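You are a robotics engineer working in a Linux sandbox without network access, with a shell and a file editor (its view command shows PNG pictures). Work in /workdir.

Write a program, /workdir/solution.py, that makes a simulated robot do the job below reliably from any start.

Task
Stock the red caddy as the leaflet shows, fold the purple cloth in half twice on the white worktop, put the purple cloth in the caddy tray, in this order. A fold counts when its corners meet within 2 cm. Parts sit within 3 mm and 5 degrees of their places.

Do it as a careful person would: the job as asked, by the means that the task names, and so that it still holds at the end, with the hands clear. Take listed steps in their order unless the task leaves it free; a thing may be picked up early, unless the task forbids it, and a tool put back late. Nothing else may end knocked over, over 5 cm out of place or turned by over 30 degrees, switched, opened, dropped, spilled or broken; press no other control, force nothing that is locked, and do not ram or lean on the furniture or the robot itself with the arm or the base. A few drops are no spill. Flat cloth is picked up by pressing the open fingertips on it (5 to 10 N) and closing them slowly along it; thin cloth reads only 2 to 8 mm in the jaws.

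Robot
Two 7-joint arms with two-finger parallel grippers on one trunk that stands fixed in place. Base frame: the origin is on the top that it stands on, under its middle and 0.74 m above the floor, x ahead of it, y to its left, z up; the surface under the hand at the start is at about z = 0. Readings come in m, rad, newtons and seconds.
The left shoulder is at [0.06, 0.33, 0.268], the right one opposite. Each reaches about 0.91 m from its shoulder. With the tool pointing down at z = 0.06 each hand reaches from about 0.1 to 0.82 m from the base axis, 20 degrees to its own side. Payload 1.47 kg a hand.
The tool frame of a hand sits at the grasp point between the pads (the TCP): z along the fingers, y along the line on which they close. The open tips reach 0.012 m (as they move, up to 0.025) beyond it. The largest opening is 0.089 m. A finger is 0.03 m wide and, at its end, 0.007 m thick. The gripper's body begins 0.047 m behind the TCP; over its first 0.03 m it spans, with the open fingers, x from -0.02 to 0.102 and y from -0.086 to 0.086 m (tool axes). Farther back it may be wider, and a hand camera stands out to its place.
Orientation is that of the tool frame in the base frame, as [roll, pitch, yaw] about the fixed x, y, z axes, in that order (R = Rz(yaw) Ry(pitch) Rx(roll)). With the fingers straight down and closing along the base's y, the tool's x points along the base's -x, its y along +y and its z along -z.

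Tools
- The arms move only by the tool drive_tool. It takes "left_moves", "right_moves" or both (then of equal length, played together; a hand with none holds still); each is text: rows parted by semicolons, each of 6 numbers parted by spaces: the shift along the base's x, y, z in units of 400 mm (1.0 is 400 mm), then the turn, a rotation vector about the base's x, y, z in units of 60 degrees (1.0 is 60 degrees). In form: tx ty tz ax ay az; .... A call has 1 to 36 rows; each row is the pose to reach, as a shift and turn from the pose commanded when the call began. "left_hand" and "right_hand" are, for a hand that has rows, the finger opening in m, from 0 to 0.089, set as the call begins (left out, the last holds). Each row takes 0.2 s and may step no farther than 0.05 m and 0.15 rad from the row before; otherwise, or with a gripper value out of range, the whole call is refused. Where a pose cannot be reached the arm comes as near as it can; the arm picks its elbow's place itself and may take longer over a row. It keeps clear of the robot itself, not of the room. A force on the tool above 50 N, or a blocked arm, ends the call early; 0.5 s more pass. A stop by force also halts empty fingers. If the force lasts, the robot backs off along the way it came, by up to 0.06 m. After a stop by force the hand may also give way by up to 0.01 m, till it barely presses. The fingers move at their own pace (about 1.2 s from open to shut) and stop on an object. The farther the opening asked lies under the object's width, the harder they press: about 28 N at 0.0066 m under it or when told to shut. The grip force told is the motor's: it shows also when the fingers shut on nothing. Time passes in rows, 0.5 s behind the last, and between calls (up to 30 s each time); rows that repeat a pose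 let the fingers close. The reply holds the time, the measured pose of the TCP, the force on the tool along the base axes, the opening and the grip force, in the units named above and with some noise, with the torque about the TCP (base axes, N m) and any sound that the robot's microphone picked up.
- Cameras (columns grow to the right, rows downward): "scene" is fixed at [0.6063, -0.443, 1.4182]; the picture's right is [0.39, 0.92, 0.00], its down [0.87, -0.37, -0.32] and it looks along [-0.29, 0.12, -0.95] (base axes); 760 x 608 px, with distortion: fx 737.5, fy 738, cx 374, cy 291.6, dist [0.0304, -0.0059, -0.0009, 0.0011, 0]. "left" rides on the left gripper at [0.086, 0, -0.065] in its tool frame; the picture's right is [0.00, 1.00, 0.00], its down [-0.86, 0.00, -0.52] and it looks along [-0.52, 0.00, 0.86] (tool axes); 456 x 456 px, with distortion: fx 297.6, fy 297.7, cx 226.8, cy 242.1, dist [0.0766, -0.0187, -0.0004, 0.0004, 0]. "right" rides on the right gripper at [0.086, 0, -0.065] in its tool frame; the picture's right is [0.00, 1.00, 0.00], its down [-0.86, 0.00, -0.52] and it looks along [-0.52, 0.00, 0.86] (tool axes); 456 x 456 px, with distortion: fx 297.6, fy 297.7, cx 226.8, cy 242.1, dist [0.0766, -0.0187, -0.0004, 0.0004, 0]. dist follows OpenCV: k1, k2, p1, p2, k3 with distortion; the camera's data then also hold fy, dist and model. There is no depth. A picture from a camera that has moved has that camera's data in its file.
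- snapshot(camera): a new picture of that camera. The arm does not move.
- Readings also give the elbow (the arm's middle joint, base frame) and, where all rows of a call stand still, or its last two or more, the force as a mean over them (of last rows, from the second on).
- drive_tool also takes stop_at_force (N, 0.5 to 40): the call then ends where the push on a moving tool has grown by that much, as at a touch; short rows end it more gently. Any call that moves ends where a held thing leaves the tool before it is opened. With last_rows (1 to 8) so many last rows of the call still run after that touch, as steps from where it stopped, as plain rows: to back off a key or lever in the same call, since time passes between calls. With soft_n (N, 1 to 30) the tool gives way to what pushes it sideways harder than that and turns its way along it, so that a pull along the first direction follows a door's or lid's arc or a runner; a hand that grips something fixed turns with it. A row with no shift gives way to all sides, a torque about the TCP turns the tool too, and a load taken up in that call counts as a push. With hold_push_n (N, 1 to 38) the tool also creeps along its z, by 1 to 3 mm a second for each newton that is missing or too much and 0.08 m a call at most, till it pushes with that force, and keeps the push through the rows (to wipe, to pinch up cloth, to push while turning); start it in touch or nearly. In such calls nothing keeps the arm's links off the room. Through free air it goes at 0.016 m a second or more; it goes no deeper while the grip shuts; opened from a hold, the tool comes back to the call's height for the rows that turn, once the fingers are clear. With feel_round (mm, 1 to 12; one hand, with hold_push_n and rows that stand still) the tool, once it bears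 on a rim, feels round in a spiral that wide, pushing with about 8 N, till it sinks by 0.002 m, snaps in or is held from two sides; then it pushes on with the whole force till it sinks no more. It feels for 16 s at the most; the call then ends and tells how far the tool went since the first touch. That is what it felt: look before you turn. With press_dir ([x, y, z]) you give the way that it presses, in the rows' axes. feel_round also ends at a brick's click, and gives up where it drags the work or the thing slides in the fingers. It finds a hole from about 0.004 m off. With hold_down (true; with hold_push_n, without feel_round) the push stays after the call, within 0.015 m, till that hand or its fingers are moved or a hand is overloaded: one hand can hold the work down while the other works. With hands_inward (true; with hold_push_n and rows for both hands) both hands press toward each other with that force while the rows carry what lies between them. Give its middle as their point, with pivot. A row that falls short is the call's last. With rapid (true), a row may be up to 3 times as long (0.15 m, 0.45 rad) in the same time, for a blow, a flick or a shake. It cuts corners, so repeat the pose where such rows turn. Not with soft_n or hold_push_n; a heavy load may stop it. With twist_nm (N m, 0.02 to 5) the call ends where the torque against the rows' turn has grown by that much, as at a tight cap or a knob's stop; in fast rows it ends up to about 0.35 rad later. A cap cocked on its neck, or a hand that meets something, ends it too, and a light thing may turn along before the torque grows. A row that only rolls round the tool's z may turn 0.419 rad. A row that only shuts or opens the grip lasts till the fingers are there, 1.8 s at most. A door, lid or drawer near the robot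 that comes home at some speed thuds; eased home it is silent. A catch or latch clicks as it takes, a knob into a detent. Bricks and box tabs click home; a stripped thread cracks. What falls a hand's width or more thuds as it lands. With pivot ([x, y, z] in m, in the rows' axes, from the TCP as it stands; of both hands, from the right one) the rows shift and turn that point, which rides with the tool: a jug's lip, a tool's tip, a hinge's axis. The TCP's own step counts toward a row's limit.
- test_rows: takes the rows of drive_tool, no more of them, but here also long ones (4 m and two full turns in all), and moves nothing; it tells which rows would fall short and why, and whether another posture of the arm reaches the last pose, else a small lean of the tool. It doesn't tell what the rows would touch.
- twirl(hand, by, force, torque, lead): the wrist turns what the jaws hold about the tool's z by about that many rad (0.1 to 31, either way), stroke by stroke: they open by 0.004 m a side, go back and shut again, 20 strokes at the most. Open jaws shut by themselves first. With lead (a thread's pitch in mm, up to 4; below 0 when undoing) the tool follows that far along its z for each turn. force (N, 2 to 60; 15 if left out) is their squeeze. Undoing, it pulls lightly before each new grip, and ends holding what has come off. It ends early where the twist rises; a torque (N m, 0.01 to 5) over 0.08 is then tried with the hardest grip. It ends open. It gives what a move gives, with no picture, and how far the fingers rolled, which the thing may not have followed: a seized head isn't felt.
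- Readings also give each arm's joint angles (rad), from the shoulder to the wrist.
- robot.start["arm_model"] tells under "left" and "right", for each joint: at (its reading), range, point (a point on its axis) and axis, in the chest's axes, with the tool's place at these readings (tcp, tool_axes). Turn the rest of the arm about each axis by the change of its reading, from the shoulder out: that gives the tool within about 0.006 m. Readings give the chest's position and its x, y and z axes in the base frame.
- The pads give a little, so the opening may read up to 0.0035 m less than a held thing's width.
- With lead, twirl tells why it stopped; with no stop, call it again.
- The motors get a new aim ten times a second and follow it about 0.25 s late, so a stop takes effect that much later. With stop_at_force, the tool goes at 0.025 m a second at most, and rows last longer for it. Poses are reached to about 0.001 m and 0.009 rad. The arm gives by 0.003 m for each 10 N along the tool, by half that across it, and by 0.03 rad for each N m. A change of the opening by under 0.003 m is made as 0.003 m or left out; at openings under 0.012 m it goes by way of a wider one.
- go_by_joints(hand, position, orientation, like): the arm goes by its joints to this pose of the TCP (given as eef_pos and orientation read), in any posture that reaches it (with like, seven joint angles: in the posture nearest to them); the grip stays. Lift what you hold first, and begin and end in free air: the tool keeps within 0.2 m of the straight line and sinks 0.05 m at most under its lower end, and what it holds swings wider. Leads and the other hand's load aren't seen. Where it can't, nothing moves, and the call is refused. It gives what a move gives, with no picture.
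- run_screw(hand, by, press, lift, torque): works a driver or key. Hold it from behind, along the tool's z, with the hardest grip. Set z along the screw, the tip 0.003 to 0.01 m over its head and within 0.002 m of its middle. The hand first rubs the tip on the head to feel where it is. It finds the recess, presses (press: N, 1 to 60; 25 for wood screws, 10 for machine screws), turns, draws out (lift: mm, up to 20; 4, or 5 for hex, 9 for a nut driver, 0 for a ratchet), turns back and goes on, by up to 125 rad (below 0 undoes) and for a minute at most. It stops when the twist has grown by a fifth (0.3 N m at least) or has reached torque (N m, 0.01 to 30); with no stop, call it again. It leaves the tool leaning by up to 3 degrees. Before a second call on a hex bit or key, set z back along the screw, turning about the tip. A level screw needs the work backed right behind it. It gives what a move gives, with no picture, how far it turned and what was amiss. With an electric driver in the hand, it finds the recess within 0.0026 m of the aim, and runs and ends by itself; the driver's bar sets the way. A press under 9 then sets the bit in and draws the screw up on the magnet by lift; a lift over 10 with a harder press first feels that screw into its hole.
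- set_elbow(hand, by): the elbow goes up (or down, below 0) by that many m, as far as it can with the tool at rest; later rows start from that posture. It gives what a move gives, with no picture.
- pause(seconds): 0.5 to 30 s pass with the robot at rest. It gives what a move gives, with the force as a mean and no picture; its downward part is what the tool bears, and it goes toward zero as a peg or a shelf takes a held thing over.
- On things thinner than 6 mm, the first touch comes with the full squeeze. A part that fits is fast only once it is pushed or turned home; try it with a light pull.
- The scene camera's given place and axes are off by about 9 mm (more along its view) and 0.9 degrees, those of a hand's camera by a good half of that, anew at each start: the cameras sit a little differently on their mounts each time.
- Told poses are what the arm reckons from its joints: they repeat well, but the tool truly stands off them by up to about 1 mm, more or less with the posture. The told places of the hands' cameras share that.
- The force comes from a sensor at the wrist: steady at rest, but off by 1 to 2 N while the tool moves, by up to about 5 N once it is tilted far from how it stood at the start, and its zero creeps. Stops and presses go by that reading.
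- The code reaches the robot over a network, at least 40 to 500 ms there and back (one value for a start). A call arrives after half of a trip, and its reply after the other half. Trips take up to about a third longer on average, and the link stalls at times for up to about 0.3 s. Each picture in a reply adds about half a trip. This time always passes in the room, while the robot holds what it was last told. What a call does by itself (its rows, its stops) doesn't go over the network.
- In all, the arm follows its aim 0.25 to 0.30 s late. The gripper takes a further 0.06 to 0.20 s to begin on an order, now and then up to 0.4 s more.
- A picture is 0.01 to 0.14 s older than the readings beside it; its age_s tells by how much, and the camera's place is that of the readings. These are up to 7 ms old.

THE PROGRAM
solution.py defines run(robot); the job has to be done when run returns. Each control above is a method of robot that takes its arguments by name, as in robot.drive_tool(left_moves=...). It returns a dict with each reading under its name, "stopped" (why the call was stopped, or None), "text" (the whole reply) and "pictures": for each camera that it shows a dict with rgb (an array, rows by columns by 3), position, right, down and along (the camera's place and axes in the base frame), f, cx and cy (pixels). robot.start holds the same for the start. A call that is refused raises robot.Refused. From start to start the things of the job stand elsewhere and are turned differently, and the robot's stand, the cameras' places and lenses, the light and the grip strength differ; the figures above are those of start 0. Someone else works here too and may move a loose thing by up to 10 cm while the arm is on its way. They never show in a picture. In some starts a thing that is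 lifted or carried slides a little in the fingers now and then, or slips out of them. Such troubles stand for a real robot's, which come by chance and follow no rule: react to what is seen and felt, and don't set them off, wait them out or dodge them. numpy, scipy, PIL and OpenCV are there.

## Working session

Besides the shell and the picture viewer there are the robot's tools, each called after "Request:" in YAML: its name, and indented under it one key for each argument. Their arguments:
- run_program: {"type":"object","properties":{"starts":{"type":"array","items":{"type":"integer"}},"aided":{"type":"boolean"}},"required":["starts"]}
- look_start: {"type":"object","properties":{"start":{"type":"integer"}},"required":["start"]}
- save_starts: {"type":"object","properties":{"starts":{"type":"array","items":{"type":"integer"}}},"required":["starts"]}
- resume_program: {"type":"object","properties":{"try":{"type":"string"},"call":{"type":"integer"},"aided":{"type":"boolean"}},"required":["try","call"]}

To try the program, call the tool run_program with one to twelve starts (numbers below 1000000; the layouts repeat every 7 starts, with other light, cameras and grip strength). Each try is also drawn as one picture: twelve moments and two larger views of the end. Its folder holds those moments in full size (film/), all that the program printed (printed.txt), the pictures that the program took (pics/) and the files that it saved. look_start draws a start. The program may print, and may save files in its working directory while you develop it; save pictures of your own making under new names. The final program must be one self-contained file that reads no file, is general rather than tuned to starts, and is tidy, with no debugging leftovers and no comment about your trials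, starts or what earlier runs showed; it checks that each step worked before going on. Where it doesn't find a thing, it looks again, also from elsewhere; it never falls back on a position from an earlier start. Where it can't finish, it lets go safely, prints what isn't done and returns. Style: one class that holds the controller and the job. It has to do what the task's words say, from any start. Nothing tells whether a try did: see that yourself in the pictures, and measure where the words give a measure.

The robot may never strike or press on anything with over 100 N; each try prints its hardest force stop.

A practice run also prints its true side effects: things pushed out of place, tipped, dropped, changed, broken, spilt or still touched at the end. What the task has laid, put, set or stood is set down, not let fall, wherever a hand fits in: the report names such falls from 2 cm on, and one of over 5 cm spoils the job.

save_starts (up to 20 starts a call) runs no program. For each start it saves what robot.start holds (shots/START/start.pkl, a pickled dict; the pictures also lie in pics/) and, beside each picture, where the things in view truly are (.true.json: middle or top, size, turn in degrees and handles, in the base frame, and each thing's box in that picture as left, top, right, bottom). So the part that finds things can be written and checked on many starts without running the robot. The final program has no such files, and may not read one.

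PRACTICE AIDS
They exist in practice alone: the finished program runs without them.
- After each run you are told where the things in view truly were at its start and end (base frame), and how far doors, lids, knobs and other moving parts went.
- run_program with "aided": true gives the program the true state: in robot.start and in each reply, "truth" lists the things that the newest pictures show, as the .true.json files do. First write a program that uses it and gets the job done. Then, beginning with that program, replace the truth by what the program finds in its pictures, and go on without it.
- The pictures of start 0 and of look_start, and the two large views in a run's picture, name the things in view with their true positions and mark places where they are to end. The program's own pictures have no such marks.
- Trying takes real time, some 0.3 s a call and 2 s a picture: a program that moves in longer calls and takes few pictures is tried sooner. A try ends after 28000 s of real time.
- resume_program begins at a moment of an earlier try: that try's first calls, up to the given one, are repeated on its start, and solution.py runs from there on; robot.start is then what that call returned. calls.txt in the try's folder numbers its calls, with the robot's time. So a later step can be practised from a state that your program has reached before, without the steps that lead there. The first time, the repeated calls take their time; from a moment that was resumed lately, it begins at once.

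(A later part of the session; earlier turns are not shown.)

```bash
cd /workdir; ls runs | tail -30; python3 dev/sum.py runs/074_*; cat dev/cg.sh
```

```text
070_start70
070_start71
070_start72
070_start73
070_start74
071_start74
072_start0
073_start75
073_start76
073_start77
073_start78
073_start79
073_start80
073_start81
073_start82
073_start83
073_start84
073_start85
074_start86
074_start87
074_start88
074_start89
074_start90
074_start91
074_start92
074_start93
074_start94
074_start95
074_start96
074_start97
start86 ('lay_out', 2, 'left') X -0.036 0.165 !slip !the developer can slipped out of t SHORT SHORT !the right hand could not get to it SHORT SHORT STOCKED357 span286 !INJECTED trail flank span343 span265 outT trail trail flank span324 span243 !does not hang by one side Giving up real 1465
start87 ('stretch', 3, 'right') Y -0.012 0.165 !slip SHORT !the right hand could not get to it SHORT SHORT STOCKED357 !INJECTED trail trail trail trail trail trail !is not where it was trail trail trail trail trail trail trail trail flank span370 GAVE UP d real 2319
start88 ('fold_first', 2, 'left') X -0.024 0.165 !slip !the cleaner can did not get over i !slip !slip !slip !slip REFUSED !the crayon was not between the fin STOCKED709 span275 outT !INJECTED trail trail trail trail trail trail trail trail trail trail !could not be pinched GAVE UP d real 2307
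start89 ('fold_first', 1, 'right') Y -0.036 0.165 !the dye can did not get over its s !stopped in row 22 (right hand): th STOCKED370 span286 outT !INJECTED trail trail SHORT !the hands could not carry all the  SHORT trail trail SHORT !the hands could not carry all the  SHORT trail trail trail trail SHORT !the hands could not carry all the  SHORT trail trail REFUSED !the left hand can't get over the c REFUSED !the left hand can't get over the c REFUSED !the left hand can't get over the c trail trail trail trail GAVE UP d real 2311
start90 ('lay_out', 1, 'right') X -0.012 0.165 STOCKED227 span295 !INJECTED trail trail trail flank span349 span265 outT trail REFUSED !the left hand can't get over the c flank span361 span237 !does not hang by one side trail trail trail trail trail GAVE UP d real 2305
start91 ('stretch', 2, 'left') Y -0.024 0.165 !slip !slip STOCKED334 !INJECTED trail trail trail trail trail trail trail trail trail REFUSED !the left hand can't get over the c REFUSED !the left hand can't get over the c REFUSED !the left hand can't get over the c REFUSED !the left hand can't get over the c REFUSED !the left hand can't get over the c REFUSED !the left hand can't get over the c flank span363 span253 trail trail trail trail GAVE UP d real 2319
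start92 ('stow', 1, 'right') X -0.036 0.165 STOCKED234 span275 outT first(8) w3.7/3.7 second(30) trail SHORT !the hands could not carry all the  SHORT SHORT trail trail trail trail trail flank span346 span259 outF !does not hang by one side trail trail !could not be pinched trail trail trail trail REFUSED !the left hand can't get over the c REFUSED !the left hand can't get over the c REFUSED !the left hand can't get over the c REFUSED !the left hand can't get over the c GAVE UP d real 2300
start93 ('stow', 1, 'right') Y -0.012 0.165 !slip !slip !stopped in row 24 (right hand): th STOCKED524 span269 outT first(7) w6.7/4.3 second(16) !INJECTED trail trail flank span295 span271 trail trail trail REFUSED !the left hand can't get over the c flank span319 span265 trail GAVE UP d real 2316
start94 ('stow', 1, 'right') X -0.024 0.18 STOCKED272 span282 outT first(5) w4.4/3.2 second(15) !INJECTED trail trail flank span348 span246 !does not hang by one side trail flank span373 span265 outT trail trail REFUSED !the left hand can't get over the c REFUSED !the left hand can't get over the c GAVE UP d real 2301
start95 ('stow', 1, 'right') Y -0.036 0.18 STOCKED263 span275 outT first(6) w4.9/4.9 second(17) !INJECTED trail trail trail trail trail flank span325 span265 trail trail trail trail trail trail trail GAVE UP d real 2314
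start96 ('stow', 1, 'right') X -0.012 0.165 STOCKED249 span278 outT first(8) w2.7/4.2 second(73) trail trail trail trail trail trail trail trail trail trail trail trail trail trail !could not be pinched trail GAVE UP d real 2312
start97 ('stow', 1, 'right') Y -0.024 0.165 STOCKED245 span269 outT first(5) REFUSED !the right hand can't get over the  REFUSED !the right hand can't get over the  w6.9/3.6 second(21) !INJECTED trail trail REFUSED !the left hand can't get over the c REFUSED !the left hand can't get over the c REFUSED !the left hand can't get over the c REFUSED !the left hand can't get over the c REFUSED !the left hand can't get over the c REFUSED !the left hand can't get over the c trail trail trail flank span343 span246 !does not hang by one side trail trail trail trail trail !could not be pinched !is not where it was !could not be pinched GAVE UP d real 2304
#!/bin/bash
for d in "$@"; do echo "== $d"; grep -v -e "-> None" $d/log.txt | sed -e 's/STOCKED \(.*\) {.left.*/STOCKED \1/' -e 's/F \[.*q \[[^]]*\]//' | grep -v -e "${X:-zzzz}" | cut -c1-${W:-150} | head -${N:-40}; done
```

```bash
cd /workdir; cat dev/cl.py | head -120; for n in 92 93 94 95 96 97; do echo == $n; grep -i -e oblong -e corners -e "truth" -e KIND runs/074_start$n/log.txt | head -8 | cut -c1-260; done
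```

```text
def resumed(robot,n):
    spy=Spy(robot); j=Job(spy)
    for h in HANDS: j.white[h],j.mount[h],j.caddy=(np.array(x) for x in CALS[n][h])
    j.stocked=list(PARTS); spy.extra=lambda:dict(mount=dict(j.mount),white=dict(j.white),caddy=j.caddy)
    return spy,j
def scene(spy,tag=''):
    spy.tag=tag; r=spy.snapshot(camera='scene'); return corners(spy,tag)
def corners(spy,tag=''):
    t=spy.truth['purple cloth']; c=np.array(t['own_corners'])
    print(f"[{spy.last['time_s']:.0f} s{spy.n-1}]",tag,np.round(c*1000).astype(int).tolist(),'open',t.get('lies_open'),'top',t.get('top_z')); return c
def hands(j):
    for h in HANDS: print('   ',h,j.pose(h)[0],'w',j.opening(h),'F',j.state[h+'_ft_force'],'q',np.round(j.state[h+'_joint angles'],2))
def pinch(j,hand,point,axes,opening=0.04,push=7):
    j.move(hand,tipped(point+UP*0.015,axes,opening),jaws=opening,rest=2)
    j.move(hand,tipped(point-UP*0.012,axes,opening),step=0.004,stop_at_force=4)
    j.move(hand,j.aim[hand],rest=2,hold_push_n=push)
    j.move(hand,j.aim[hand],jaws=0.0,rest=8,hold_push_n=push)
    print('pinch',hand,j.opening(hand),j.pose(hand)[0])
def path(j,pts,yl,yr,RL,RR,**k):
    return j.drive({'left':[tipped([x,yl,z],RL) for x,z in pts],'right':[tipped([x,yr,z],RR) for x,z in pts]},**k)
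def overview(j,spy,tag):
    j.park('left'); j.swing('right',np.array([0.30,-0.24,0.27]),tool(0,-8)); spy.tag=tag; v=j.look('right'); corners(spy,tag); return v
def lay_forward(j,spy,yl,yr,RL,RR,x0=0.16,x1=0.40,hang=0.28):
    path(j,[(x0,hang+0.05),(x0,hang-0.01)],yl,yr,RL,RR,rest=3); corners(spy,'touch')
    path(j,[((x0+x1)/2,0.11),(x1,0.012)],yl,yr,RL,RR,step=0.02,rest=2)
def release(j,hs=HANDS,w=0.04,up=0.1):
    j.drive({h:[j.aim[h]] for h in hs},jaws={h:w for h in hs})
    j.drive({h:[(j.aim[h][0]+UP*up,j.aim[h][1])] for h in hs},step=0.025)
def taut(j,limit=3.0,step=0.008,most=30):
    for k in range(most):
        d=unit(j.aim['left'][0]-j.aim['right'][0])
        f=(np.array(j.state['right_ft_force'])-j.state['left_ft_force'])@d/2
        if f>limit: break
        j.drive({'left':[(j.aim['left'][0]+d*step/2,j.aim['left'][1])],'right':[(j.aim['right'][0]-d*step/2,j.aim['right'][1])]},rest=2)
    print('taut',np.linalg.norm(j.pose('left')[0]-j.pose('right')[0]),f)
def tip_near(j,hand,at,side,h=0.16):
    """look from straight above at the tip nearest to `at`"""
    R=tool(side); p=at_height(at+0.015*heading(side),h)-R@CAMERA_AT
    if np.linalg.norm(p-j.aim[hand][0])<0.15 and np.linalg.norm(turn_between(R,j.aim[hand][1]))<1.2: j.move(hand,(p,R),jaws=0.06,rest=1)
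    else: j.swing(hand,p,R)
    v=j.look(hand); pl=cloth_plan([v]); ts=tips_of(pl)
    return min(ts,key=lambda t:np.linalg.norm(t.at-at))
def pinch2(j,hand,point,axes,opening=0.04,push=7,slow=False):
    j.move(hand,tipped(point+UP*0.012,axes,opening),jaws=opening,rest=1)
    j.move(hand,tipped(point-UP*0.012,axes,opening),step=0.005,stop_at_force=4)
    j.move(hand,j.aim[hand],rest=2,hold_push_n=push)
    if slow:
        for w in np.arange(opening-0.008,0.011,-0.008): j.move(hand,j.aim[hand],jaws=w,rest=1,hold_push_n=push)
    j.move(hand,j.aim[hand],jaws=0.0,rest=5,hold_push_n=push)
    return j.opening(hand)
def pinch_both(j,spots,opening=0.04,push=7):
    """spots: {hand:(point,axes)}"""
    j.drive({h:[tipped(p+UP*0.012,R,opening)] for h,(p,R) in spots.items()},jaws={h:opening for h in spots},rest=1)
    for h,(p,R) in spots.items():
        j.move(h,tipped(p-UP*0.012,R,opening),step=0.005,stop_at_force=4)
        j.move(h,j.aim[h],rest=2,hold_push_n=push)
        j.move(h,j.aim[h],jaws=0.0,rest=5,hold_push_n=push)
        print('pinch',h,j.opening(h),j.pose(h)[0]-p)
def gaps(c):
    d=cdist(c,c)*1000; return ' '.join('%d%d:%.0f'%(a,b,d[a,b]) for a in range(4) for b in range(a+1,4))
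def pairpath(j,pts,off,RL,RR,**k):
    off=np.array(off)
    return j.drive({'left':[tipped(np.array(p)+off,RL) for p in pts],'right':[tipped(np.array(p)-off,RR) for p in pts]},**k)
def ctrace(j,spy):
    spy.extra=lambda:dict(mount=dict(j.mount),white=dict(j.white),caddy=j.caddy)
    trace(j,spy,['stretch','lay_out','lay_alone','take_flank','fold_first','fold_second','stow','put_down'])
    vc=j.view_cloth
    def vc2(*a):
        spy.tag='view'; pl=vc(*a)
        if pl is None: print('no plan'); return pl
        q,s=quadrangle(pl); q=q[np.argsort([(-90.0 - bearing(c - q.mean(0))) % 360 for c in q])]
        t='sides %s stray %.0f'%(np.round(np.linalg.norm(q-np.roll(q,-1,0),axis=1)*1000).astype(int),s*1000)
        if 'purple cloth' in spy.truth: c=np.array(spy.truth['purple cloth']['own_corners']); print(f"[{spy.last['time_s']:.0f} s{spy.n-1}] view",str(np.round(c*1000).astype(int).tolist()).replace(' ',''),t,'gaps',np.sort(np.round(cdist(c,c)[np.triu_indices(4,1)]*1000).astype(int))[[0,1,5]])
        else: print(f"[{spy.last['time_s']:.0f} s{spy.n-1}] view",t)
        return pl
    j.view_cloth=vc2
    ru=j.pinch
    def ru2(g,*a):
        r=ru(g,*a); print('     pinch',*['%s %s yaw %.0f w %.1f'%(h,np.round(j.fingertips(h)*1000).astype(int),yaw_of(j.pose(h)[1]),j.opening(h)*1000) for h in g]); return r
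    j.pinch=ru2
    f2=j.fold_second
    def f22(c):
        tw=j.tow
        def tw2(*a): tw(*a); t=spy.tag; ys(spy,'     tow w %.1f %.1f'%(j.opening('left')*1000,j.opening('right')*1000))
        j.tow=tw2
        try: f2(c)
        finally: j.tow=tw
    j.fold_second=f22
    bt=j.best_tip
    def bt2(pl,h,*a):
        t=bt(pl,h,*a)
        if t is None: print('     no tip',h); return t
        c=np.array(spy.truth['purple cloth']['own_corners']) if 'purple cloth' in spy.truth else np.zeros((4,3)); d=np.linalg.norm((c-t.at)[:,:2],axis=1)
        print('     tip',h,t.at[:2],'@%.0f'%bearing(t.out),(t.shares*100).astype(int),'corner %d at %.0f mm'%(d.argmin(),d.min()*1000)); return t
    j.best_tip=bt2
def lview(j,spy,tag):
    j.swing('left',np.array([0.3,-0.2,0.27]),tool(0,-8)); j.set_jaws('left',0.089); spy.tag=tag; v=j.look('left'); print('   ',gaps(corners(spy,tag))); return v
def shots(j,spy,tag,hs=HANDS):
    for h in hs: spy.tag=tag; spy.snapshot(camera=h)
    c=corners(spy,tag); print('    w',[j.opening(h) for h in HANDS],gaps(c))
def ys(spy,tag):
    spy.snapshot(camera='left'); c=np.array(spy.truth['purple cloth']['own_corners']); print(tag,'y',np.round(c[:,1]*1000).astype(int),'x',np.round(c[:,0]*1000).astype(int),'z',np.round(c[:,2]*1000).astype(int),'max %.0f'%(cdist(c,c).max()*1000))
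def edge_x(j,y):
    j.hover('left',*j.fingers_at('left',(0.36,y,0.08),0,0.06),0.06)
    pl=cloth_plan([j.look('left')]); o=pl.outline; return o[np.abs(o[:,1]-y)<0.01][:,0].max()
def trial(j,spy,y,opening,push,stepw,inset=0.013):
    x=edge_x(j,y); h='left'; z=np.zeros(3)
    j.press(h,np.array([x-inset,y,0.0]),0,opening,push,2)
    if stepw:
        for w in np.arange(opening-stepw,0.0115,-stepw): j.shift(h,z,jaws=w,hold_push_n=push)
    j.shift(h,z,jaws=0.0,rest=5,hold_push_n=push); w=j.opening(h)
    spy.tag='%g %g %g w%.1f'%(opening,push,stepw,w*1000); spy.snapshot(camera=h)
    print(spy.n-1,'y %.3f x %.3f'%(y,x),spy.tag,'z %.4f'%j.pose(h)[0][2])
    if x>0.385: j.shift(h,heading(180)*(x-0.378),step=0.005,hold_push_n=3)
    for w in np.arange(0.016,opening+0.006,0.012): j.shift(h,z,jaws=w,rest=1,hold_push_n=5)
    j.shift(h,UP*0.03); print('   ',j.pose(h)[0],j.aim[h][0],j.opening(h))
== 92
KIND ('stow', 1, 'right') X -0.036 0.165
== 93
KIND ('stow', 1, 'right') Y -0.012 0.165
== 94
KIND ('stow', 1, 'right') X -0.024 0.18
== 95
KIND ('stow', 1, 'right') Y -0.036 0.18
== 96
KIND ('stow', 1, 'right') X -0.012 0.165
== 97
KIND ('stow', 1, 'right') Y -0.024 0.165
```

```bash
cd /workdir; for n in 92 93 94 95 96 97; do echo == $n; sed -n '/STOCKED/,/INJECTED\|lay_alone/p' runs/074_start$n/log.txt | grep -e " view " -e pinch -e "tow w" | tail -n +5 | head -12 | cut -c1-200; done
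```

```text
== 92
[322 s35] view [[206,-430,1],[210,-120,1],[415,-121,-101],[417,-425,-104]] sides [311 209 305 206] stray 6 gaps [229 236 387]
     pinch right [ 364 -410    1] yaw -90 w 2.7
     pinch left [ 365 -130    1] yaw 90 w 2.4
[408 s36] view [[393,-395,1],[397,-82,5],[397,-81,13],[394,-391,3]] sides [311 158 313 158] stray 5 gaps [  5   8 314]
     pinch left [ 387 -238    3] yaw -2 w 3.7 right [ 257 -230    2] yaw 178 w 3.7
     tow w 3.7 3.7 y [-248 -234 -223 -246] x [394 391 394 397] z [17 21 24 27] max 26
     tow w 2.7 3.7 y [-365 -356 -356 -367] x [393 374 382 402] z [ 9  7 12 26] max 36
     tow w 2.7 3.7 y [-321 -327 -306 -312] x [390 366 383 393] z [2 1 1 3] max 31
[472 s40] view [[390,-322,2],[366,-327,1],[383,-306,1],[393,-313,3]] sides [160 150 165 170] stray 9 gaps [10 12 30]
     pinch right [ 364 -178    3] yaw 55 w 4.1
== 93
[616 s79] view [[210,-408,1],[205,-101,1],[408,-85,-100],[421,-395,-107]] sides [313 212 308 206] stray 6 gaps [227 237 392]
     pinch right [ 367 -385    1] yaw -88 w 2.9
     pinch left [ 360 -103    1] yaw 92 w 2.9
[716 s80] view [[392,-394,2],[399,-83,5],[402,-77,6],[394,-390,3]] sides [314 155 316 157] stray 3 gaps [  5   7 317]
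     pinch left [ 386 -238    5] yaw -2 w 6.7 right [ 256 -230    2] yaw 178 w 4.3
     tow w 4.8 4.3 y [-242 -231 -230 -241] x [399 394 398 405] z [18 22 23 27] max 16
     tow w 4.3 4.3 y [-370 -359 -358 -366] x [391 385 389 400] z [ 8 10 11 19] max 19
     tow w 4.8 4.3 y [-317 -315 -309 -306] x [393 386 391 398] z [8 1 1 7] max 16
[784 s84] view [[393,-318,8],[386,-315,1],[391,-309,1],[398,-307,7]] sides [159 155 166 165] stray 7 gaps [ 8  9 16]
     pinch right [ 300 -167    3] yaw 6 w 4.0
== 94
[378 s35] view [[186,-429,1],[185,-119,1],[419,-112,-76],[418,-419,-82]] sides [312 238 305 230] stray 6 gaps [246 247 401]
     pinch right [ 343 -407    1] yaw -89 w 2.4
     pinch left [ 337 -127    1] yaw 91 w 2.4
[478 s36] view [[391,-394,2],[396,-81,6],[397,-77,8],[393,-391,2]] sides [310 158 317 158] stray 4 gaps [  4   5 317]
     pinch left [ 386 -237    2] yaw -1 w 4.4 right [ 254 -231    2] yaw 178 w 3.2
     tow w 4.4 3.2 y [-239 -229 -226 -241] x [397 391 394 392] z [16 20 22 20] max 15
     tow w 4.4 3.2 y [-367 -357 -355 -366] x [394 388 389 396] z [ 9 12 12 17] max 14
     tow w 4.4 3.2 y [-320 -318 -305 -314] x [394 384 390 395] z [5 1 1 6] max 16
[546 s40] view [[394,-320,5],[384,-318,1],[390,-306,1],[395,-314,6]] sides [161 154 164 161] stray 4 gaps [ 6 11 15]
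     pinch right [ 303 -169    3] yaw 4 w 4.4
== 95
[353 s36] view [[183,-425,1],[189,-116,1],[419,-118,-81],[422,-425,-80]] sides [313 233 307 233] stray 6 gaps [244 252 396]
     pinch right [ 341 -406    1] yaw -91 w 2.7
     pinch left [ 344 -124    1] yaw 89 w 2.7
[449 s37] view [[392,-397,2],[398,-86,6],[398,-83,11],[394,-394,3]] sides [313 157 313 158] stray 4 gaps [  4   6 314]
     pinch left [ 387 -239    2] yaw -2 w 4.9 right [ 254 -231    2] yaw 178 w 4.9
     tow w 4.9 4.9 y [-246 -234 -230 -249] x [396 392 393 398] z [17 22 24 20] max 20
     tow w 4.6 4.9 y [-371 -359 -355 -371] x [390 386 387 396] z [ 8 13 14 15] max 18
     tow w 4.6 4.9 y [-322 -316 -307 -318] x [389 383 388 390] z [8 1 1 9] max 17
[514 s41] view [[389,-322,8],[383,-316,1],[388,-307,1],[390,-318,9]] sides [161 157 164 158] stray 3 gaps [ 4 10 17]
     pinch right [ 300 -168    3] yaw 4 w 4.9
== 96
[346 s35] view [[215,-414,1],[221,-107,1],[409,-103,-113],[412,-410,-117]] sides [309 195 310 199] stray 5 gaps [220 230 384]
     pinch right [ 371 -398    1] yaw -90 w 2.3
     pinch left [ 375 -114    2] yaw 89 w 2.7
[437 s36] view [[392,-396,1],[393,-82,6],[392,-76,11],[396,-389,2]] sides [312 155 318 161] stray 5 gaps [  8   8 320]
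     pinch left [ 385 -236    3] yaw -1 w 2.7 right [ 254 -230    2] yaw 179 w 4.2
     tow w 2.7 4.2 y [-253 -234 -230 -230] x [357 340 386 391] z [ 1  2 21 24] max 56
     tow w 2.7 4.2 y [-348 -338 -348 -376] x [346 332 380 392] z [ 1  7 12 18] max 72
     tow w 2.7 4.2 y [-346 -324 -314 -315] x [331 316 371 381] z [1 1 2 1] max 66
[501 s40] view [[333,-348,1],[311,-323,1],[371,-314,2],[384,-315,1]] sides [154 159 173 169] stray 18 gaps [13 33 73]
     pinch right [ 365 -177    2] yaw 50 w 2.3
== 97
[329 s36] view [[204,-410,1],[220,-103,1],[409,-113,-112],[417,-415,-104]] sides [310 198 310 212] stray 6 gaps [220 238 384]
     pinch right [ 362 -399    2] yaw -92 w 2.7
     pinch left [ 375 -117    1] yaw 87 w 2.4
[414 s37] view [[393,-392,1],[392,-78,5],[395,-78,9],[395,-388,2]] sides [314 155 314 156] stray 4 gaps [  5   5 314]
[447 s38] view [[397,-390,1],[396,-80,5],[398,-80,10],[398,-386,2]] sides [315 156 309 157] stray 3 gaps [  4   5 310]
[481 s39] view [[398,-389,1],[397,-80,5],[399,-80,10],[399,-385,2]] sides [315 157 309 157] stray 3 gaps [  4   5 309]
     pinch left [ 388 -237    5] yaw -1 w 6.9 right [ 257 -230    2] yaw 179 w 3.6
     tow w 4.8 3.6 y [-238 -227 -225 -238] x [402 395 398 407] z [20 24 26 31] max 18
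     tow w 4.8 3.6 y [-364 -352 -349 -363] x [391 384 385 399] z [10 13 14 22] max 21
     tow w 4.8 3.6 y [-315 -311 -303 -304] x [392 383 387 396] z [14  3  2 17] max 20
[538 s43] view [[392,-315,10],[382,-312,1],[387,-304,1],[396,-304,14]] sides [159 155 164 163] stray 5 gaps [ 9 12 21]
     pinch right [ 299 -166    3] yaw 6 w 3.9
```

```bash
cd /workdir; for d in runs/070_* runs/073_*; do if grep -q "tow w" $d/log.txt; then echo == $d; sed -n '/STOCKED/,$p' $d/log.txt | grep -e " view " -e "pinch left.*right" -e "tow w" | grep -B2 -A2 "tow w" | head -9 | sed -e 's/sides.*stray/stray/' | cut -c1-140; fi; done | head -120
```

```text
== runs/070_start61
[440 s36] view [[393,-395,2],[399,-84,5],[401,-77,6],[395,-391,2]] stray 4 gaps [  4   7 318]
     pinch left [ 388 -237    2] yaw -2 w 3.5 right [ 256 -231    2] yaw 178 w 3.8
     tow w 2.9 3.8 y [-250 -203 -229 -240] x [366 339 395 394] z [ 1  4 21 20] max 68
     tow w 2.9 3.8 y [-310 -292 -330 -370] x [351 311 388 392] z [ 1  6 14 15] max 113
     tow w 2.9 3.8 y [-313 -264 -247 -315] x [347 303 380 382] z [1 1 1 1] max 94
[505 s40] view [[349,-315,1],[303,-264,2],[380,-247,1],[384,-316,1]] stray 13 gaps [35 69 96]
== runs/070_start68
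[449 s49] view [[391,-395,2],[398,-82,5],[399,-79,7],[394,-391,3]] stray 4 gaps [  4   5 316]
     pinch left [ 388 -237    3] yaw -2 w 4.9 right [ 255 -230    2] yaw 178 w 4.9
     tow w 4.9 4.9 y [-245 -234 -231 -246] x [396 392 394 397] z [17 21 23 20] max 16
     tow w 4.6 4.9 y [-370 -359 -357 -370] x [387 384 387 393] z [ 7 11 13 15] max 15
     tow w 4.6 5.3 y [-321 -319 -309 -318] x [387 381 386 388] z [7 1 1 9] max 13
[503 s53] view [[387,-322,7],[381,-319,1],[386,-309,1],[388,-319,9]] stray 3 gaps [ 4  9 14]
[529 s54] view [[336,34,12],[331,36,5],[336,43,5],[336,35,14]] stray 5 gaps [ 2  9 12]
== runs/070_start69
[448 s36] view [[394,-393,1],[399,-84,6],[401,-78,9],[395,-387,3]] stray 3 gaps [  6   7 315]
     pinch left [ 388 -237    2] yaw -1 w 3.0 right [ 256 -230    2] yaw 179 w 3.7
     tow w 3.0 3.7 y [-240 -194 -225 -237] x [358 323 389 390] z [ 1  6 19 22] max 81
     tow w 3.0 3.7 y [-331 -302 -337 -368] x [355 305 382 389] z [ 2  7 12 18] max 107
     tow w 3.0 3.7 y [-339 -285 -284 -309] x [339 299 381 384] z [ 1  1 13  1] max 88
[515 s40] view [[340,-339,1],[299,-285,1],[381,-284,13],[385,-308,1]] stray 28 gaps [27 55 89]
== runs/070_start70
[692 s81] view [[394,-389,1],[399,-78,5],[401,-72,6],[395,-385,3]] stray 3 gaps [  5   6 317]
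     pinch left [ 389 -235    2] yaw -2 w 4.4 right [ 258 -228    2] yaw 178 w 3.9
     tow w 4.4 3.9 y [-243 -232 -232 -244] x [398 392 396 408] z [19 23 25 35] max 23
     tow w 3.9 3.9 y [-365 -356 -355 -370] x [391 384 387 405] z [10 13 14 31] max 31
     tow w 3.9 3.9 y [-316 -315 -307 -299] x [397 388 392 404] z [8 1 1 5] max 23
[755 s85] view [[397,-316,8],[388,-315,1],[392,-308,1],[404,-300,6]] stray 9 gaps [ 8 11 22]
== runs/070_start71
[395 s36] view [[393,-394,1],[399,-82,5],[401,-77,6],[395,-387,3]] stray 4 gaps [  5   8 317]
     pinch left [ 389 -237    3] yaw -1 w 2.7 right [ 257 -230    2] yaw 178 w 3.4
     tow w 2.7 3.4 y [-253 -214 -236 -239] x [349 350 391 395] z [ 1  4 22 25] max 56
     tow w 2.7 3.4 y [-306 -300 -348 -371] x [341 327 380 390] z [ 1  7 13 20] max 96
     tow w 2.7 3.4 y [-313 -301 -301 -306] x [335 323 374 392] z [ 1  5 25 12] max 70
[454 s40] view [[335,-313,1],[322,-301,6],[375,-304,23],[392,-309,10]] stray 16 gaps [18 22 71]
== runs/070_start72
[392 s36] view [[392,-394,1],[399,-83,5],[402,-79,7],[395,-387,3]] stray 3 gaps [  5   8 315]
     pinch left [ 389 -237    2] yaw -2 w 4.6 right [ 257 -230    2] yaw 178 w 5.3
     tow w 4.6 5.3 y [-242 -231 -228 -243] x [397 393 396 397] z [16 21 22 22] max 15
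     tow w 4.6 5.3 y [-368 -357 -354 -367] x [392 387 389 395] z [ 9 13 13 18] max 15
     tow w 4.6 5.3 y [-321 -316 -309 -315] x [389 383 388 389] z [7 1 1 9] max 13
[454 s40] view [[389,-321,7],[383,-316,1],[388,-309,1],[389,-316,9]] stray 4 gaps [ 5  9 13]
[480 s41] view [[331,26,12],[327,29,5],[331,35,5],[329,30,13]] stray 3 gaps [ 5  7 11]
== runs/070_start73
[432 s49] view [[390,-396,2],[397,-84,6],[398,-79,7],[393,-390,3]] stray 3 gaps [  5   7 317]
     pinch left [ 387 -239    3] yaw -2 w 4.0 right [ 255 -231    2] yaw 178 w 4.0
     tow w 2.9 4.0 y [-244 -218 -232 -249] x [359 353 391 394] z [ 1  2 22 21] max 55
     tow w 2.9 4.0 y [-337 -325 -355 -374] x [345 332 382 391] z [ 1  7 12 16] max 77
     tow w 2.9 4.0 y [-337 -315 -313 -315] x [334 323 376 385] z [1 1 4 3] max 62
[490 s53] view [[334,-337,1],[323,-315,1],[376,-313,2],[385,-315,1]] stray 14 gaps [ 9 25 62]
== runs/073_start79
[439 s37] view [[393,-394,1],[396,-83,6],[397,-79,10],[395,-388,3]] stray 3 gaps [  6   7 315]
     pinch left [ 385 -236    2] yaw -1 w 3.2 right [ 254 -230    2] yaw 179 w 4.9
     tow w 2.3 4.9 y [-257 -200 -227 -247] x [350 332 391 393] z [ 1  5 23 24] max 79
     tow w 2.3 4.9 y [-313 -301 -351 -373] x [337 316 384 392] z [ 1  7 13 20] max 105
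     tow w 2.3 4.3 y [-296 -285 -306 -311] x [323 303 372 388] z [ 1  2 13  4] max 89
[502 s41] view [[323,-296,1],[303,-285,2],[373,-308,11],[388,-314,3]] stray 14 gaps [18 23 90]
[543 s44] view [[344,-362,1],[282,-293,1],[342,-530,11],[341,-496,2]] stray 33 gaps [ 35  93 245]
== runs/073_start80
[385 s36] view [[393,-394,1],[398,-84,6],[399,-80,9],[396,-389,2]] stray 3 gaps [  5   6 314]
     pinch left [ 388 -239    5] yaw -1 w 6.0 right [ 256 -231    2] yaw 179 w 3.6
     tow w 4.5 3.6 y [-244 -231 -229 -244] x [397 392 395 401] z [19 24 24 28] max 17
[455 s39] view [[274,-421,1],[288,-431,9],[292,-460,1],[262,-433,2]] stray 10 gaps [17 19 43]
[499 s42] view [[317,-538,24],[321,-555,20],[307,-552,1],[298,-555,1]] stray 19 gaps [ 9 18 34]
== runs/073_start81
[508 s60] view [[392,-397,1],[392,-82,6],[393,-77,7],[395,-389,3]] stray 5 gaps [  5   9 320]
     pinch left [ 384 -237    3] yaw -1 w 4.3 right [ 254 -231    2] yaw 179 w 3.6
     tow w 4.1 3.6 y [-243 -231 -231 -244] x [399 393 397 398] z [19 22 24 26] max 14
[587 s62] view [[347,-257,6],[343,-254,1],[350,-227,1],[334,-288,1]] stray 9 gaps [ 7 28 63]
[626 s65] view [[288,-465,1],[290,-454,1],[368,-578,1],[275,-469,1]] stray 13 gaps [ 11  14 146]
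== runs/073_start82
[395 s36] view [[393,-396,2],[395,-84,6],[393,-79,12],[395,-391,2]] stray 4 gaps [  5   8 317]
     pinch left [ 386 -238    4] yaw -1 w 3.9 right [ 255 -232    2] yaw 179 w 4.4
     tow w 3.9 4.4 y [-243 -231 -227 -243] x [394 390 390 395] z [16 21 22 20] max 18
     tow w 3.9 4.4 y [-365 -353 -349 -363] x [390 385 384 393] z [ 8 12 12 15] max 18
     tow w 3.9 4.4 y [-320 -317 -307 -315] x [389 382 387 391] z [7 1 1 8] max 14
[453 s40] view [[389,-321,7],[382,-317,1],[387,-307,1],[391,-315,8]] stray 4 gaps [ 6 10 15]
[494 s43] view [[343,-97,3],[337,-93,1],[341,-82,1],[344,-94,5]] stray 15 gaps [ 4  7 15]
== runs/073_start83
[456 s48] view [[392,-395,1],[398,-84,5],[401,-79,8],[393,-391,2]] stray 3 gaps [  4   7 316]
     pinch left [ 387 -237    3] yaw -2 w 3.2 right [ 256 -230    2] yaw 178 w 3.6
     tow w 3.2 3.6 y [-236 -226 -226 -237] x [397 391 394 396] z [19 24 24 26] max 13
     tow w 2.9 3.6 y [-362 -352 -350 -362] x [389 382 382 393] z [ 9 13 12 20] max 18
     tow w 2.9 3.6 y [-321 -316 -307 -318] x [386 381 386 382] z [5 1 1 7] max 15
[511 s52] view [[386,-322,5],[381,-316,1],[386,-307,1],[382,-319,7]] stray 4 gaps [ 5  7 16]
[537 s53] view [[339,34,11],[333,36,5],[338,42,5],[337,36,13]] stray 2 gaps [ 3  8 10]
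== runs/073_start84
[432 s36] view [[394,-393,1],[398,-82,6],[400,-78,8],[395,-388,2]] stray 2 gaps [  5   5 315]
     pinch left [ 390 -237    3] yaw -1 w 4.9 right [ 258 -231    2] yaw 179 w 4.1
     tow w 4.9 4.1 y [-239 -228 -227 -240] x [398 392 393 397] z [17 21 21 21] max 14
     tow w 4.3 4.1 y [-366 -356 -355 -367] x [389 382 382 391] z [ 8 12 11 16] max 16
     tow w 4.9 4.1 y [-320 -317 -308 -315] x [388 380 386 388] z [7 1 1 8] max 14
[496 s40] view [[388,-320,7],[380,-317,1],[385,-309,1],[388,-315,8]] stray 4 gaps [ 5  9 13]
[524 s41] view [[333,24,12],[327,25,5],[333,32,5],[333,27,14]] stray 4 gaps [ 4  9 11]
== runs/073_start85
[749 s86] view [[393,-395,1],[397,-83,5],[399,-77,6],[394,-390,3]] stray 3 gaps [  5   6 318]
     pinch left [ 386 -238    3] yaw -1 w 4.4 right [ 255 -230    2] yaw 179 w 3.6
     tow w 4.4 3.6 y [-241 -231 -230 -237] x [398 391 396 407] z [18 22 24 33] max 20
     tow w 4.1 3.6 y [-366 -357 -356 -367] x [392 384 388 405] z [ 9 12 13 29] max 29
     tow w 4.1 3.6 y [-319 -317 -308 -303] x [391 381 385 399] z [7 1 1 2] max 23
[816 s90] view [[391,-319,7],[381,-317,1],[385,-308,1],[399,-303,3]] stray 10 gaps [10 12 23]
[855 s93] view [[312,-373,1],[301,-275,1],[416,-531,-2],[297,-471,5]] stray 31 gaps [ 99  99 281]
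```

```bash
cd /workdir; ls dev | tr '\n' ' '; grep -l LANDING dev/*.py | tr '\n' ' '; grep -h "LANDING *=" dev/*.py | cut -c1-220 | head -20; cat NOTES* 2>/dev/null | head -50; nproc; free -g | head -2
```

```text
40_cloth_old.py addcals.sh base0.py c1.py c10.py c11.py c12.py c13.py c14.py c15.py c16.py c17.py c18.py c19.py c2.py c20.py c3.py c4.py c5.py c6.py c7.py c8.py c9.py cals.py cam.py cg.sh cl.py colstat.py crop.py cv.py dbg.py e1.py e10.py e2.py e3.py e4.py e5.py e6.py e7.py e8.py e9.py f1.py f2.py f3.py f4.py held.py kin.py lg.sh model.py mont.py off.py p17.py p19.py p20.py p4.py pics.py q1.py q2.py sum.py t1.py t17.sh t18.sh t2.py t3.py t4.py t5.py t6.py t7.py tips.py tops.py zoom.py dev/f3.py     la=[(35,4),(42,4),(35,7.5)][n//2%3]; LANDING=landing(*la)
2
               total        used        free      shared  buff/cache   available
Mem:               3           0           3           0           0           3
```

```bash
cd /workdir; for f in c5 c6 c7 c8 c9 c10 c11 c12; do echo "== $f"; cat dev/$f.py | cut -c1-170 | head -22; done | head -170
```

```text
== c5
def run(robot):
    spy,j=resumed(robot,27)
    RL,RR=tool(90),tool(-90)
    yl,yr=-0.083,-0.363
    path(j,[(0.3,0.33),(0.18,0.33)],yl,yr,RL,tool(-90,10,0),rest=6,step=0.03); scene(spy,'back'); hands(j)
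    path(j,[(0.185,0.28)],yl,yr,RL,tool(-90,10,0),rest=1,step=0.015); scene(spy,'touch')
    path(j,[(0.25,0.21),(0.33,0.12),(0.41,0.045),(0.475,0.01)],yl,yr,RL,RR,step=0.02,rest=2); scene(spy,'down'); hands(j)
    release(j); 
    overview(j,spy,'flat')
    print('real',time.time()-spy.t0)
== c6
def run(robot):
    spy,j=resumed(robot,27)
    RL,RR=tool(90),tool(-90)
    yl,yr=j.aim['left'][0][1],j.aim['right'][0][1]
    path(j,[(0.435,0.17),(0.435,0.10)],yl,yr,RL,RR,step=0.02,rest=2); c=scene(spy,'hang')
    path(j,[(0.39,0.06),(0.33,0.025),(0.24,0.008)],yl,yr,RL,RR,step=0.012,rest=2); c=scene(spy,'down'); hands(j)
    release(j)
    overview(j,spy,'folded'); print(gaps(corners(spy)))
    print(j.swing('right',*tipped([0.25,-0.24,0.03],tool(180))))
    print(j.swing('left',*tipped([0.47,-0.24,0.03],tool(0,20))))
    for lean in (0,10,20,30):
        for d in (0.10,0.115,0.13,0.145,0.16):
            r=j.robot.test_rows(left_moves=j.rows_text('left',[tipped([0.47,-0.24,0.03],tool(0,lean)),tipped([0.25+d,-0.24,0.03],tool(0,lean))]))
            print(lean,d,r['text'][:200].replace('\n',' '))
    print('real',time.time()-spy.t0)
== c7
def run(robot):
    spy,j=resumed(robot,27)
    c=scene(spy,'start'); at=at_height(c[1],0)
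    def close(tag):
        j.swing('right',*aimed(at+(0.10,-0.02,0.07),at,-10)); spy.tag=tag; j.look('right'); corners(spy,tag)
    j.swing('right',*tipped(at+UP*0.1,tool(0))); j.set_jaws('right',0.06)
    close('before')
    R=tool(45); out=heading(135)
    j.move('right',tipped(at-0.014*out+UP*0.04,R),jaws=0.0,rest=4)
    j.move('right',tipped(at-0.014*out+UP*0.012,R),rest=1)
    j.shift('right',-UP*0.03,step=0.004,stop_at_force=4); j.move('right',j.aim['right'],rest=35,hold_push_n=20); j.move('right',j.aim['right'],rest=35,hold_push_n=20); j.
    j.shift('right',UP*0.05,jaws=0.0); j.set_jaws('right',0.06); close('after press')
    RL,RR=tool(90),tool(-90)
    yl,yr=-0.085-0.014,-0.398+0.014; x=0.189+0.155
    j.shift('right',UP*0.1)
    j.swing('right',*tipped([x,yr,0.15],RR)); j.swing('left',*tipped([x,yl,0.15],RL))
    pinch_both(j,{'left':(np.array([x,yl,0]),RL),'right':(np.array([x,yr,0]),RR)})
    path(j,[(x-0.03,0.18)],yl,yr,RL,RR,step=0.02,rest=5); c=scene(spy,'hang'); j.look('left')
    print('real',time.time()-spy.t0)
== c8
def run(robot):
    spy,j=resumed(robot,27)
    q,_=quadrangle(cloth_plan([j.look('right')])); q=q[np.argsort(q[:,0])]
    near,far=q[:2].mean(0),q[2:].mean(0); way=unit(far-near); a=bearing(way); print(near,far)
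    RL,RR=tool(a),tool(a+180)
    pr,pl=near+0.012*way,far-0.012*way
    print(j.swing('right',*tipped(pr+UP*0.05,RR)))
    print(j.swing('left',*tipped(pl+0.05*way+(0,0.04,0.09),RL)))
    j.drive({h:[j.aim[h]] for h in HANDS},jaws={h:0.04 for h in HANDS})
    j.move('left',tipped(pl+0.04*way+UP*0.05,RL),tipped(pl+UP*0.05,RL),step=0.01,stop_at_force=3); print(j.state['text'][:400]); hands(j); scene(spy,'near')
    if not j.arrived('left',tipped(pl+UP*0.05,RL)[0]): return
    pinch_both(j,{'left':(pl,RL),'right':(pr,RR)}); j.look('left'); j.look('right'); corners(spy,'pinched')
    j.drive({'left':[tipped(pl+UP*0.17,RL)],'right':[tipped(pr+UP*0.17,RR)]},step=0.015,rest=3); print(gaps(scene(spy,'hang'))); j.look('left'); j.look('right'); hands(j)
    print('real',time.time()-spy.t0)
== c9
def run(robot):
    spy,j=resumed(robot,27)
    RL,RR=tool(0),tool(180); off=(j.aim['left'][0]-j.aim['right'][0])/2*(1,0,0); x=0.316
    pairpath(j,[(x+0.01,-0.335,0.17),(x+0.01,-0.335,0.155)],off,RL,RR,step=0.02,rest=5); print(gaps(scene(spy,'hang'))); hands(j)
    pairpath(j,[(x+0.005,-0.29,0.12)],off,RL,RR,step=0.008); print(gaps(scene(spy,'touch')))
    pairpath(j,[(x,-0.225,0.07),(x,-0.16,0.025),(x,-0.12,0.008)],off,RL,RR,step=0.01,rest=2); print(gaps(scene(spy,'down'))); hands(j); j.look('left')
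    release(j)
    j.move('left',(j.aim['left'][0]+(0.02,0.1,0.08),RL))
    overview(j,spy,'folded'); print(gaps(corners(spy)))
    print('real',time.time()-spy.t0)
== c10
def run(robot):
    spy,j=resumed(robot,27)
    RL,RR=tool(90),tool(-90)
    yl,yr=-0.088,-0.369
    def hang(tag):
        path(j,[(0.3,0.31)],yl,yr,RL,RR,rest=8,step=0.02); spy.tag=tag; j.look('left'); scene(spy,tag)
    hang('start')
    for d in (0.278,0.268,0.255):
        path(j,[(0.25,0.31)],yl,yr,RL,RR,step=0.02)
        path(j,[(0.31,d),(0.37,d)],yl,yr,RL,RR,step=0.01,rest=1); j.look('left'); scene(spy,'sweep %.3f'%d)
        path(j,[(0.38,0.31)],yl,yr,RL,RR,step=0.02); hang('after %.3f'%d)
    print('real',time.time()-spy.t0)
== c11
def run(robot):
    spy,j=resumed(robot,27)
    q,_=quadrangle(cloth_plan([j.look('right')],0.006)); q=q[np.argsort(q[:,1])]; print(q.tolist())
    a,b=q[:2].mean(0),q[2:].mean(0); way=unit(b-a); R=tool(bearing(way)-90)
    j.swing('right',*tipped([0.3,-0.5,0.2],tool(0)))
    p=a+0.004*way
    j.swing('left',*tipped(p+UP*0.06,R)); j.look('left')
    print(pinch2(j,'left',p,R)); j.look('left'); print(gaps(corners(spy,'pinched')))
    j.move('left',tipped(p+0.06*way+UP*0.08,R),tipped(p+0.13*way+UP*0.17,R),step=0.015,rest=2); j.look('left'); print(gaps(scene(spy,'hang')))
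    R=tool(0); x=0.26
    j.move('left',tipped([0.3,-0.1,0.22],R),tipped([x,0.21,0.22],R),tipped([x,0.21,0.158],R),step=0.025,rest=4); j.look('left'); print(gaps(scene(spy,'over')))
    j.move('left',*[tipped([x,y,z],R) for y,z in ((0.17,0.125),(0.11,0.075),(0.05,0.028),(0.015,0.012))],step=0.01,rest=2); j.look('left'); print(gaps(scene(spy,'down')))
    release(j,['left'],0.035,0.2); j.look('left'); print(gaps(scene(spy,'end')))
    print('real',time.time()-spy.t0)
== c12
def run(robot):
    spy,j=resumed(robot,27); spy.limit=900
    trace(j,spy,['pinch','view_cloth'])
    pl=j.view_cloth(); q=oblong(pl,(0.14,0.18),(0.14,0.18)); print(q, gaps(corners(spy)))
    c=j.carry
    def c2(w,**k):
        for i in range(5):
            c({'right':w['right'][i:i+1]},**dict(k,rest=0)); print(gaps(scene(spy,'drag%d'%i)))
    j.carry=c2
    j.stow(q); j.look('right'); print(gaps(corners(spy,'end')))
    j.swing('right',np.array([0.3,0.095,0.27]),tool(0,-8)); j.look('right'); print(gaps(corners(spy,'end')))
    print('real',time.time()-spy.t0)
```

```bash
cd /workdir; cat dev/dbg.py | head -70; cat dev/c20.py; cat dev/p20.py; grep -n -B1 -A3 "snapshot" runs/074_start96/calls.txt | awk -F'[ :]+' '1' | grep -A3 -B1 " 43[67]\." | cut -c1-140 | head
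```

```text
import pickle, time
np.set_printoptions(precision=4, suppress=True, linewidth=170)
class Spy:
    """wraps the robot: saves every picture with the state, logs stops"""
    def __init__(s,robot,verbose=False):
        s._r=robot; s.Refused=robot.Refused; s.start=dict(robot.start); s.start.setdefault('arm_model',MODEL); s.last=s.start; s.n=0; s.tag=''; s.truth={}; s.verbose=verbose; s.t0=time.time(); s.limit=1e9
        s.note(s.start)
    def note(s,r):
        for t in r.get('truth') or []: s.truth[t['name']]=t
    def __getattr__(s,name):
        f=getattr(s._r,name)
        def call(**kw):
            if time.time()-s.t0>s.limit: raise TimeoutError('dev limit')
            try: r=f(**kw)
            except s.Refused as x:
                print('  REFUSED',name,str(x)[:150]); raise
            if name=='snapshot':
                s.note(r); c=kw['camera']; d=dict(r['pictures'][c]); d['truth']=r.get('truth'); d['tag']=s.tag; d['hand']=c
                d['state']={k:v for k,v in s.last.items() if k not in('pictures','text','truth','arm_model')}
                d['extra']=s.extra() if 'extra' in s.__dict__ else None
                pickle.dump(d,open(f's{s.n:03d}_{c}.pkl','wb')); s.n+=1
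            elif name!='test_rows':
                s.last=r
                far='out of reach' in r['text']
                if far or (r['stopped'] and 'stop_at_force' not in kw) or s.verbose:
                    for h in HANDS:
                        if h+'_moves' in kw or kw.get('hand')==h: print(f"  [{r['time_s']:.1f}] {s.tag} {name} {h} {np.array(r[h+'_eef_pos'])} w {r[h+'_width']} F {r[h+'_ft_force']} q {np.round(r[h+'_joint angles'],2)} {'SHORT' if far else ''} {r['stopped'] or ''}")
                if far and s.verbose is not None: print('     ',[l[:300] for l in r['text'].split('\n') if 'reach' in l])
                for l in r['text'].split('\n'):
                    if any(k in l.lower() for k in('sound','thud','heard','microphone')): print(f"  [{r['time_s']:.1f}] SOUND",l[:200])
            return r
        return call
import builtins
_logf=[None]
def print(*a,**k):
    if _logf[0] is None: _logf[0]=open('log.txt','w')
    builtins.print(*a,**k,file=_logf[0]); _logf[0].flush()
def brief(v):
    if isinstance(v,SimpleNamespace): return getattr(v,'name','view')
    if isinstance(v,np.ndarray): return str(np.round(v,4)).replace('\n','') if v.shape!=(3,3) else 'yaw%.0f/z%s'%(bearing(np.cross(v[:,1],-UP)),np.round(v[:,2],2)) if v.size<10 else 'arr'
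    if isinstance(v,(tuple,list)): return '('+', '.join(brief(x) for x in v)+')' if len(v)<6 else '[%d]'%len(v)
    if isinstance(v,float): return '%.4f'%v
    return str(v)[:60]
def trace(j,spy,names):
    spy.extra=lambda:dict(mount=dict(j.mount),white=dict(j.white),caddy=j.caddy)
    for n in names:
        def mk(n,f):
            def g(*a,**k):
                old=spy.tag; spy.tag=n
                try: r=f(*a,**k)
                except Trouble as e:
                    print(f"[{spy.last['time_s']:.0f}] {n} TROUBLE {str(e)[:90]}"); raise
                finally: spy.tag=old
                print(f"[{spy.last['time_s']:.0f} s{spy.n-1}] {n}",' '.join(brief(x) for x in a if isinstance(x,(SimpleNamespace,str)))[:30],'->',brief(r) if not(isinstance(r,np.ndarray) and r.size>12) else 'arr')
                if n=='survey': print('   ',{k:brief(v) for k,v in j.loose.items()})
                return r
            return g
        setattr(j,n,mk(n,getattr(j,n)))
def run(robot):
    spy=Spy(robot); j=Job(spy); j.caddy=np.array([0.108,0.096,0.0])
    seat=np.array([0.108,0.2055,0.0]); toward=unit(j.base('left')-seat)
    for way in (90,60,120):
        j.swing('left',j.around('left',way,0.52,0.32),tool(way))
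        j.swing('right',np.array([0.2,0.15,0.25]),tool(60)); j.set_jaws('right',0.03)
        print('left at',way,j.pose('left')[0])
        for yaw in (-120,-105,-90,-75,-60,-45,0,15,30,45,60):
            out=[]
            for z in (0.09,0.145,0.19):
                pre=j.along('right',np.array([j.aim['right'][0],at_height(seat-0.03*toward,z)]),tool(yaw),0.035)[::-4][::-1]
                rows=pre+[(at_height(seat+d*toward,z),tool(yaw)) for d in (0.04,)]
                t=spy.test_rows(right_moves=j.rows_text('right',rows))['text']
                m=re.findall(r'short by ([0-9.]+) m',t); out.append(40-round(float(m[-1])*1000) if m else 99)
                if yaw==-90 and z==0.145 and way==90: print(t[:400])
            print(yaw,out)
import re
--
209-209 437.2 s go_by_joints
210:210 437.4 s snapshot
211-211 438.7 s drive_tool
212-212 441.4 s go_by_joints
213-213 442.4 s drive_tool
```

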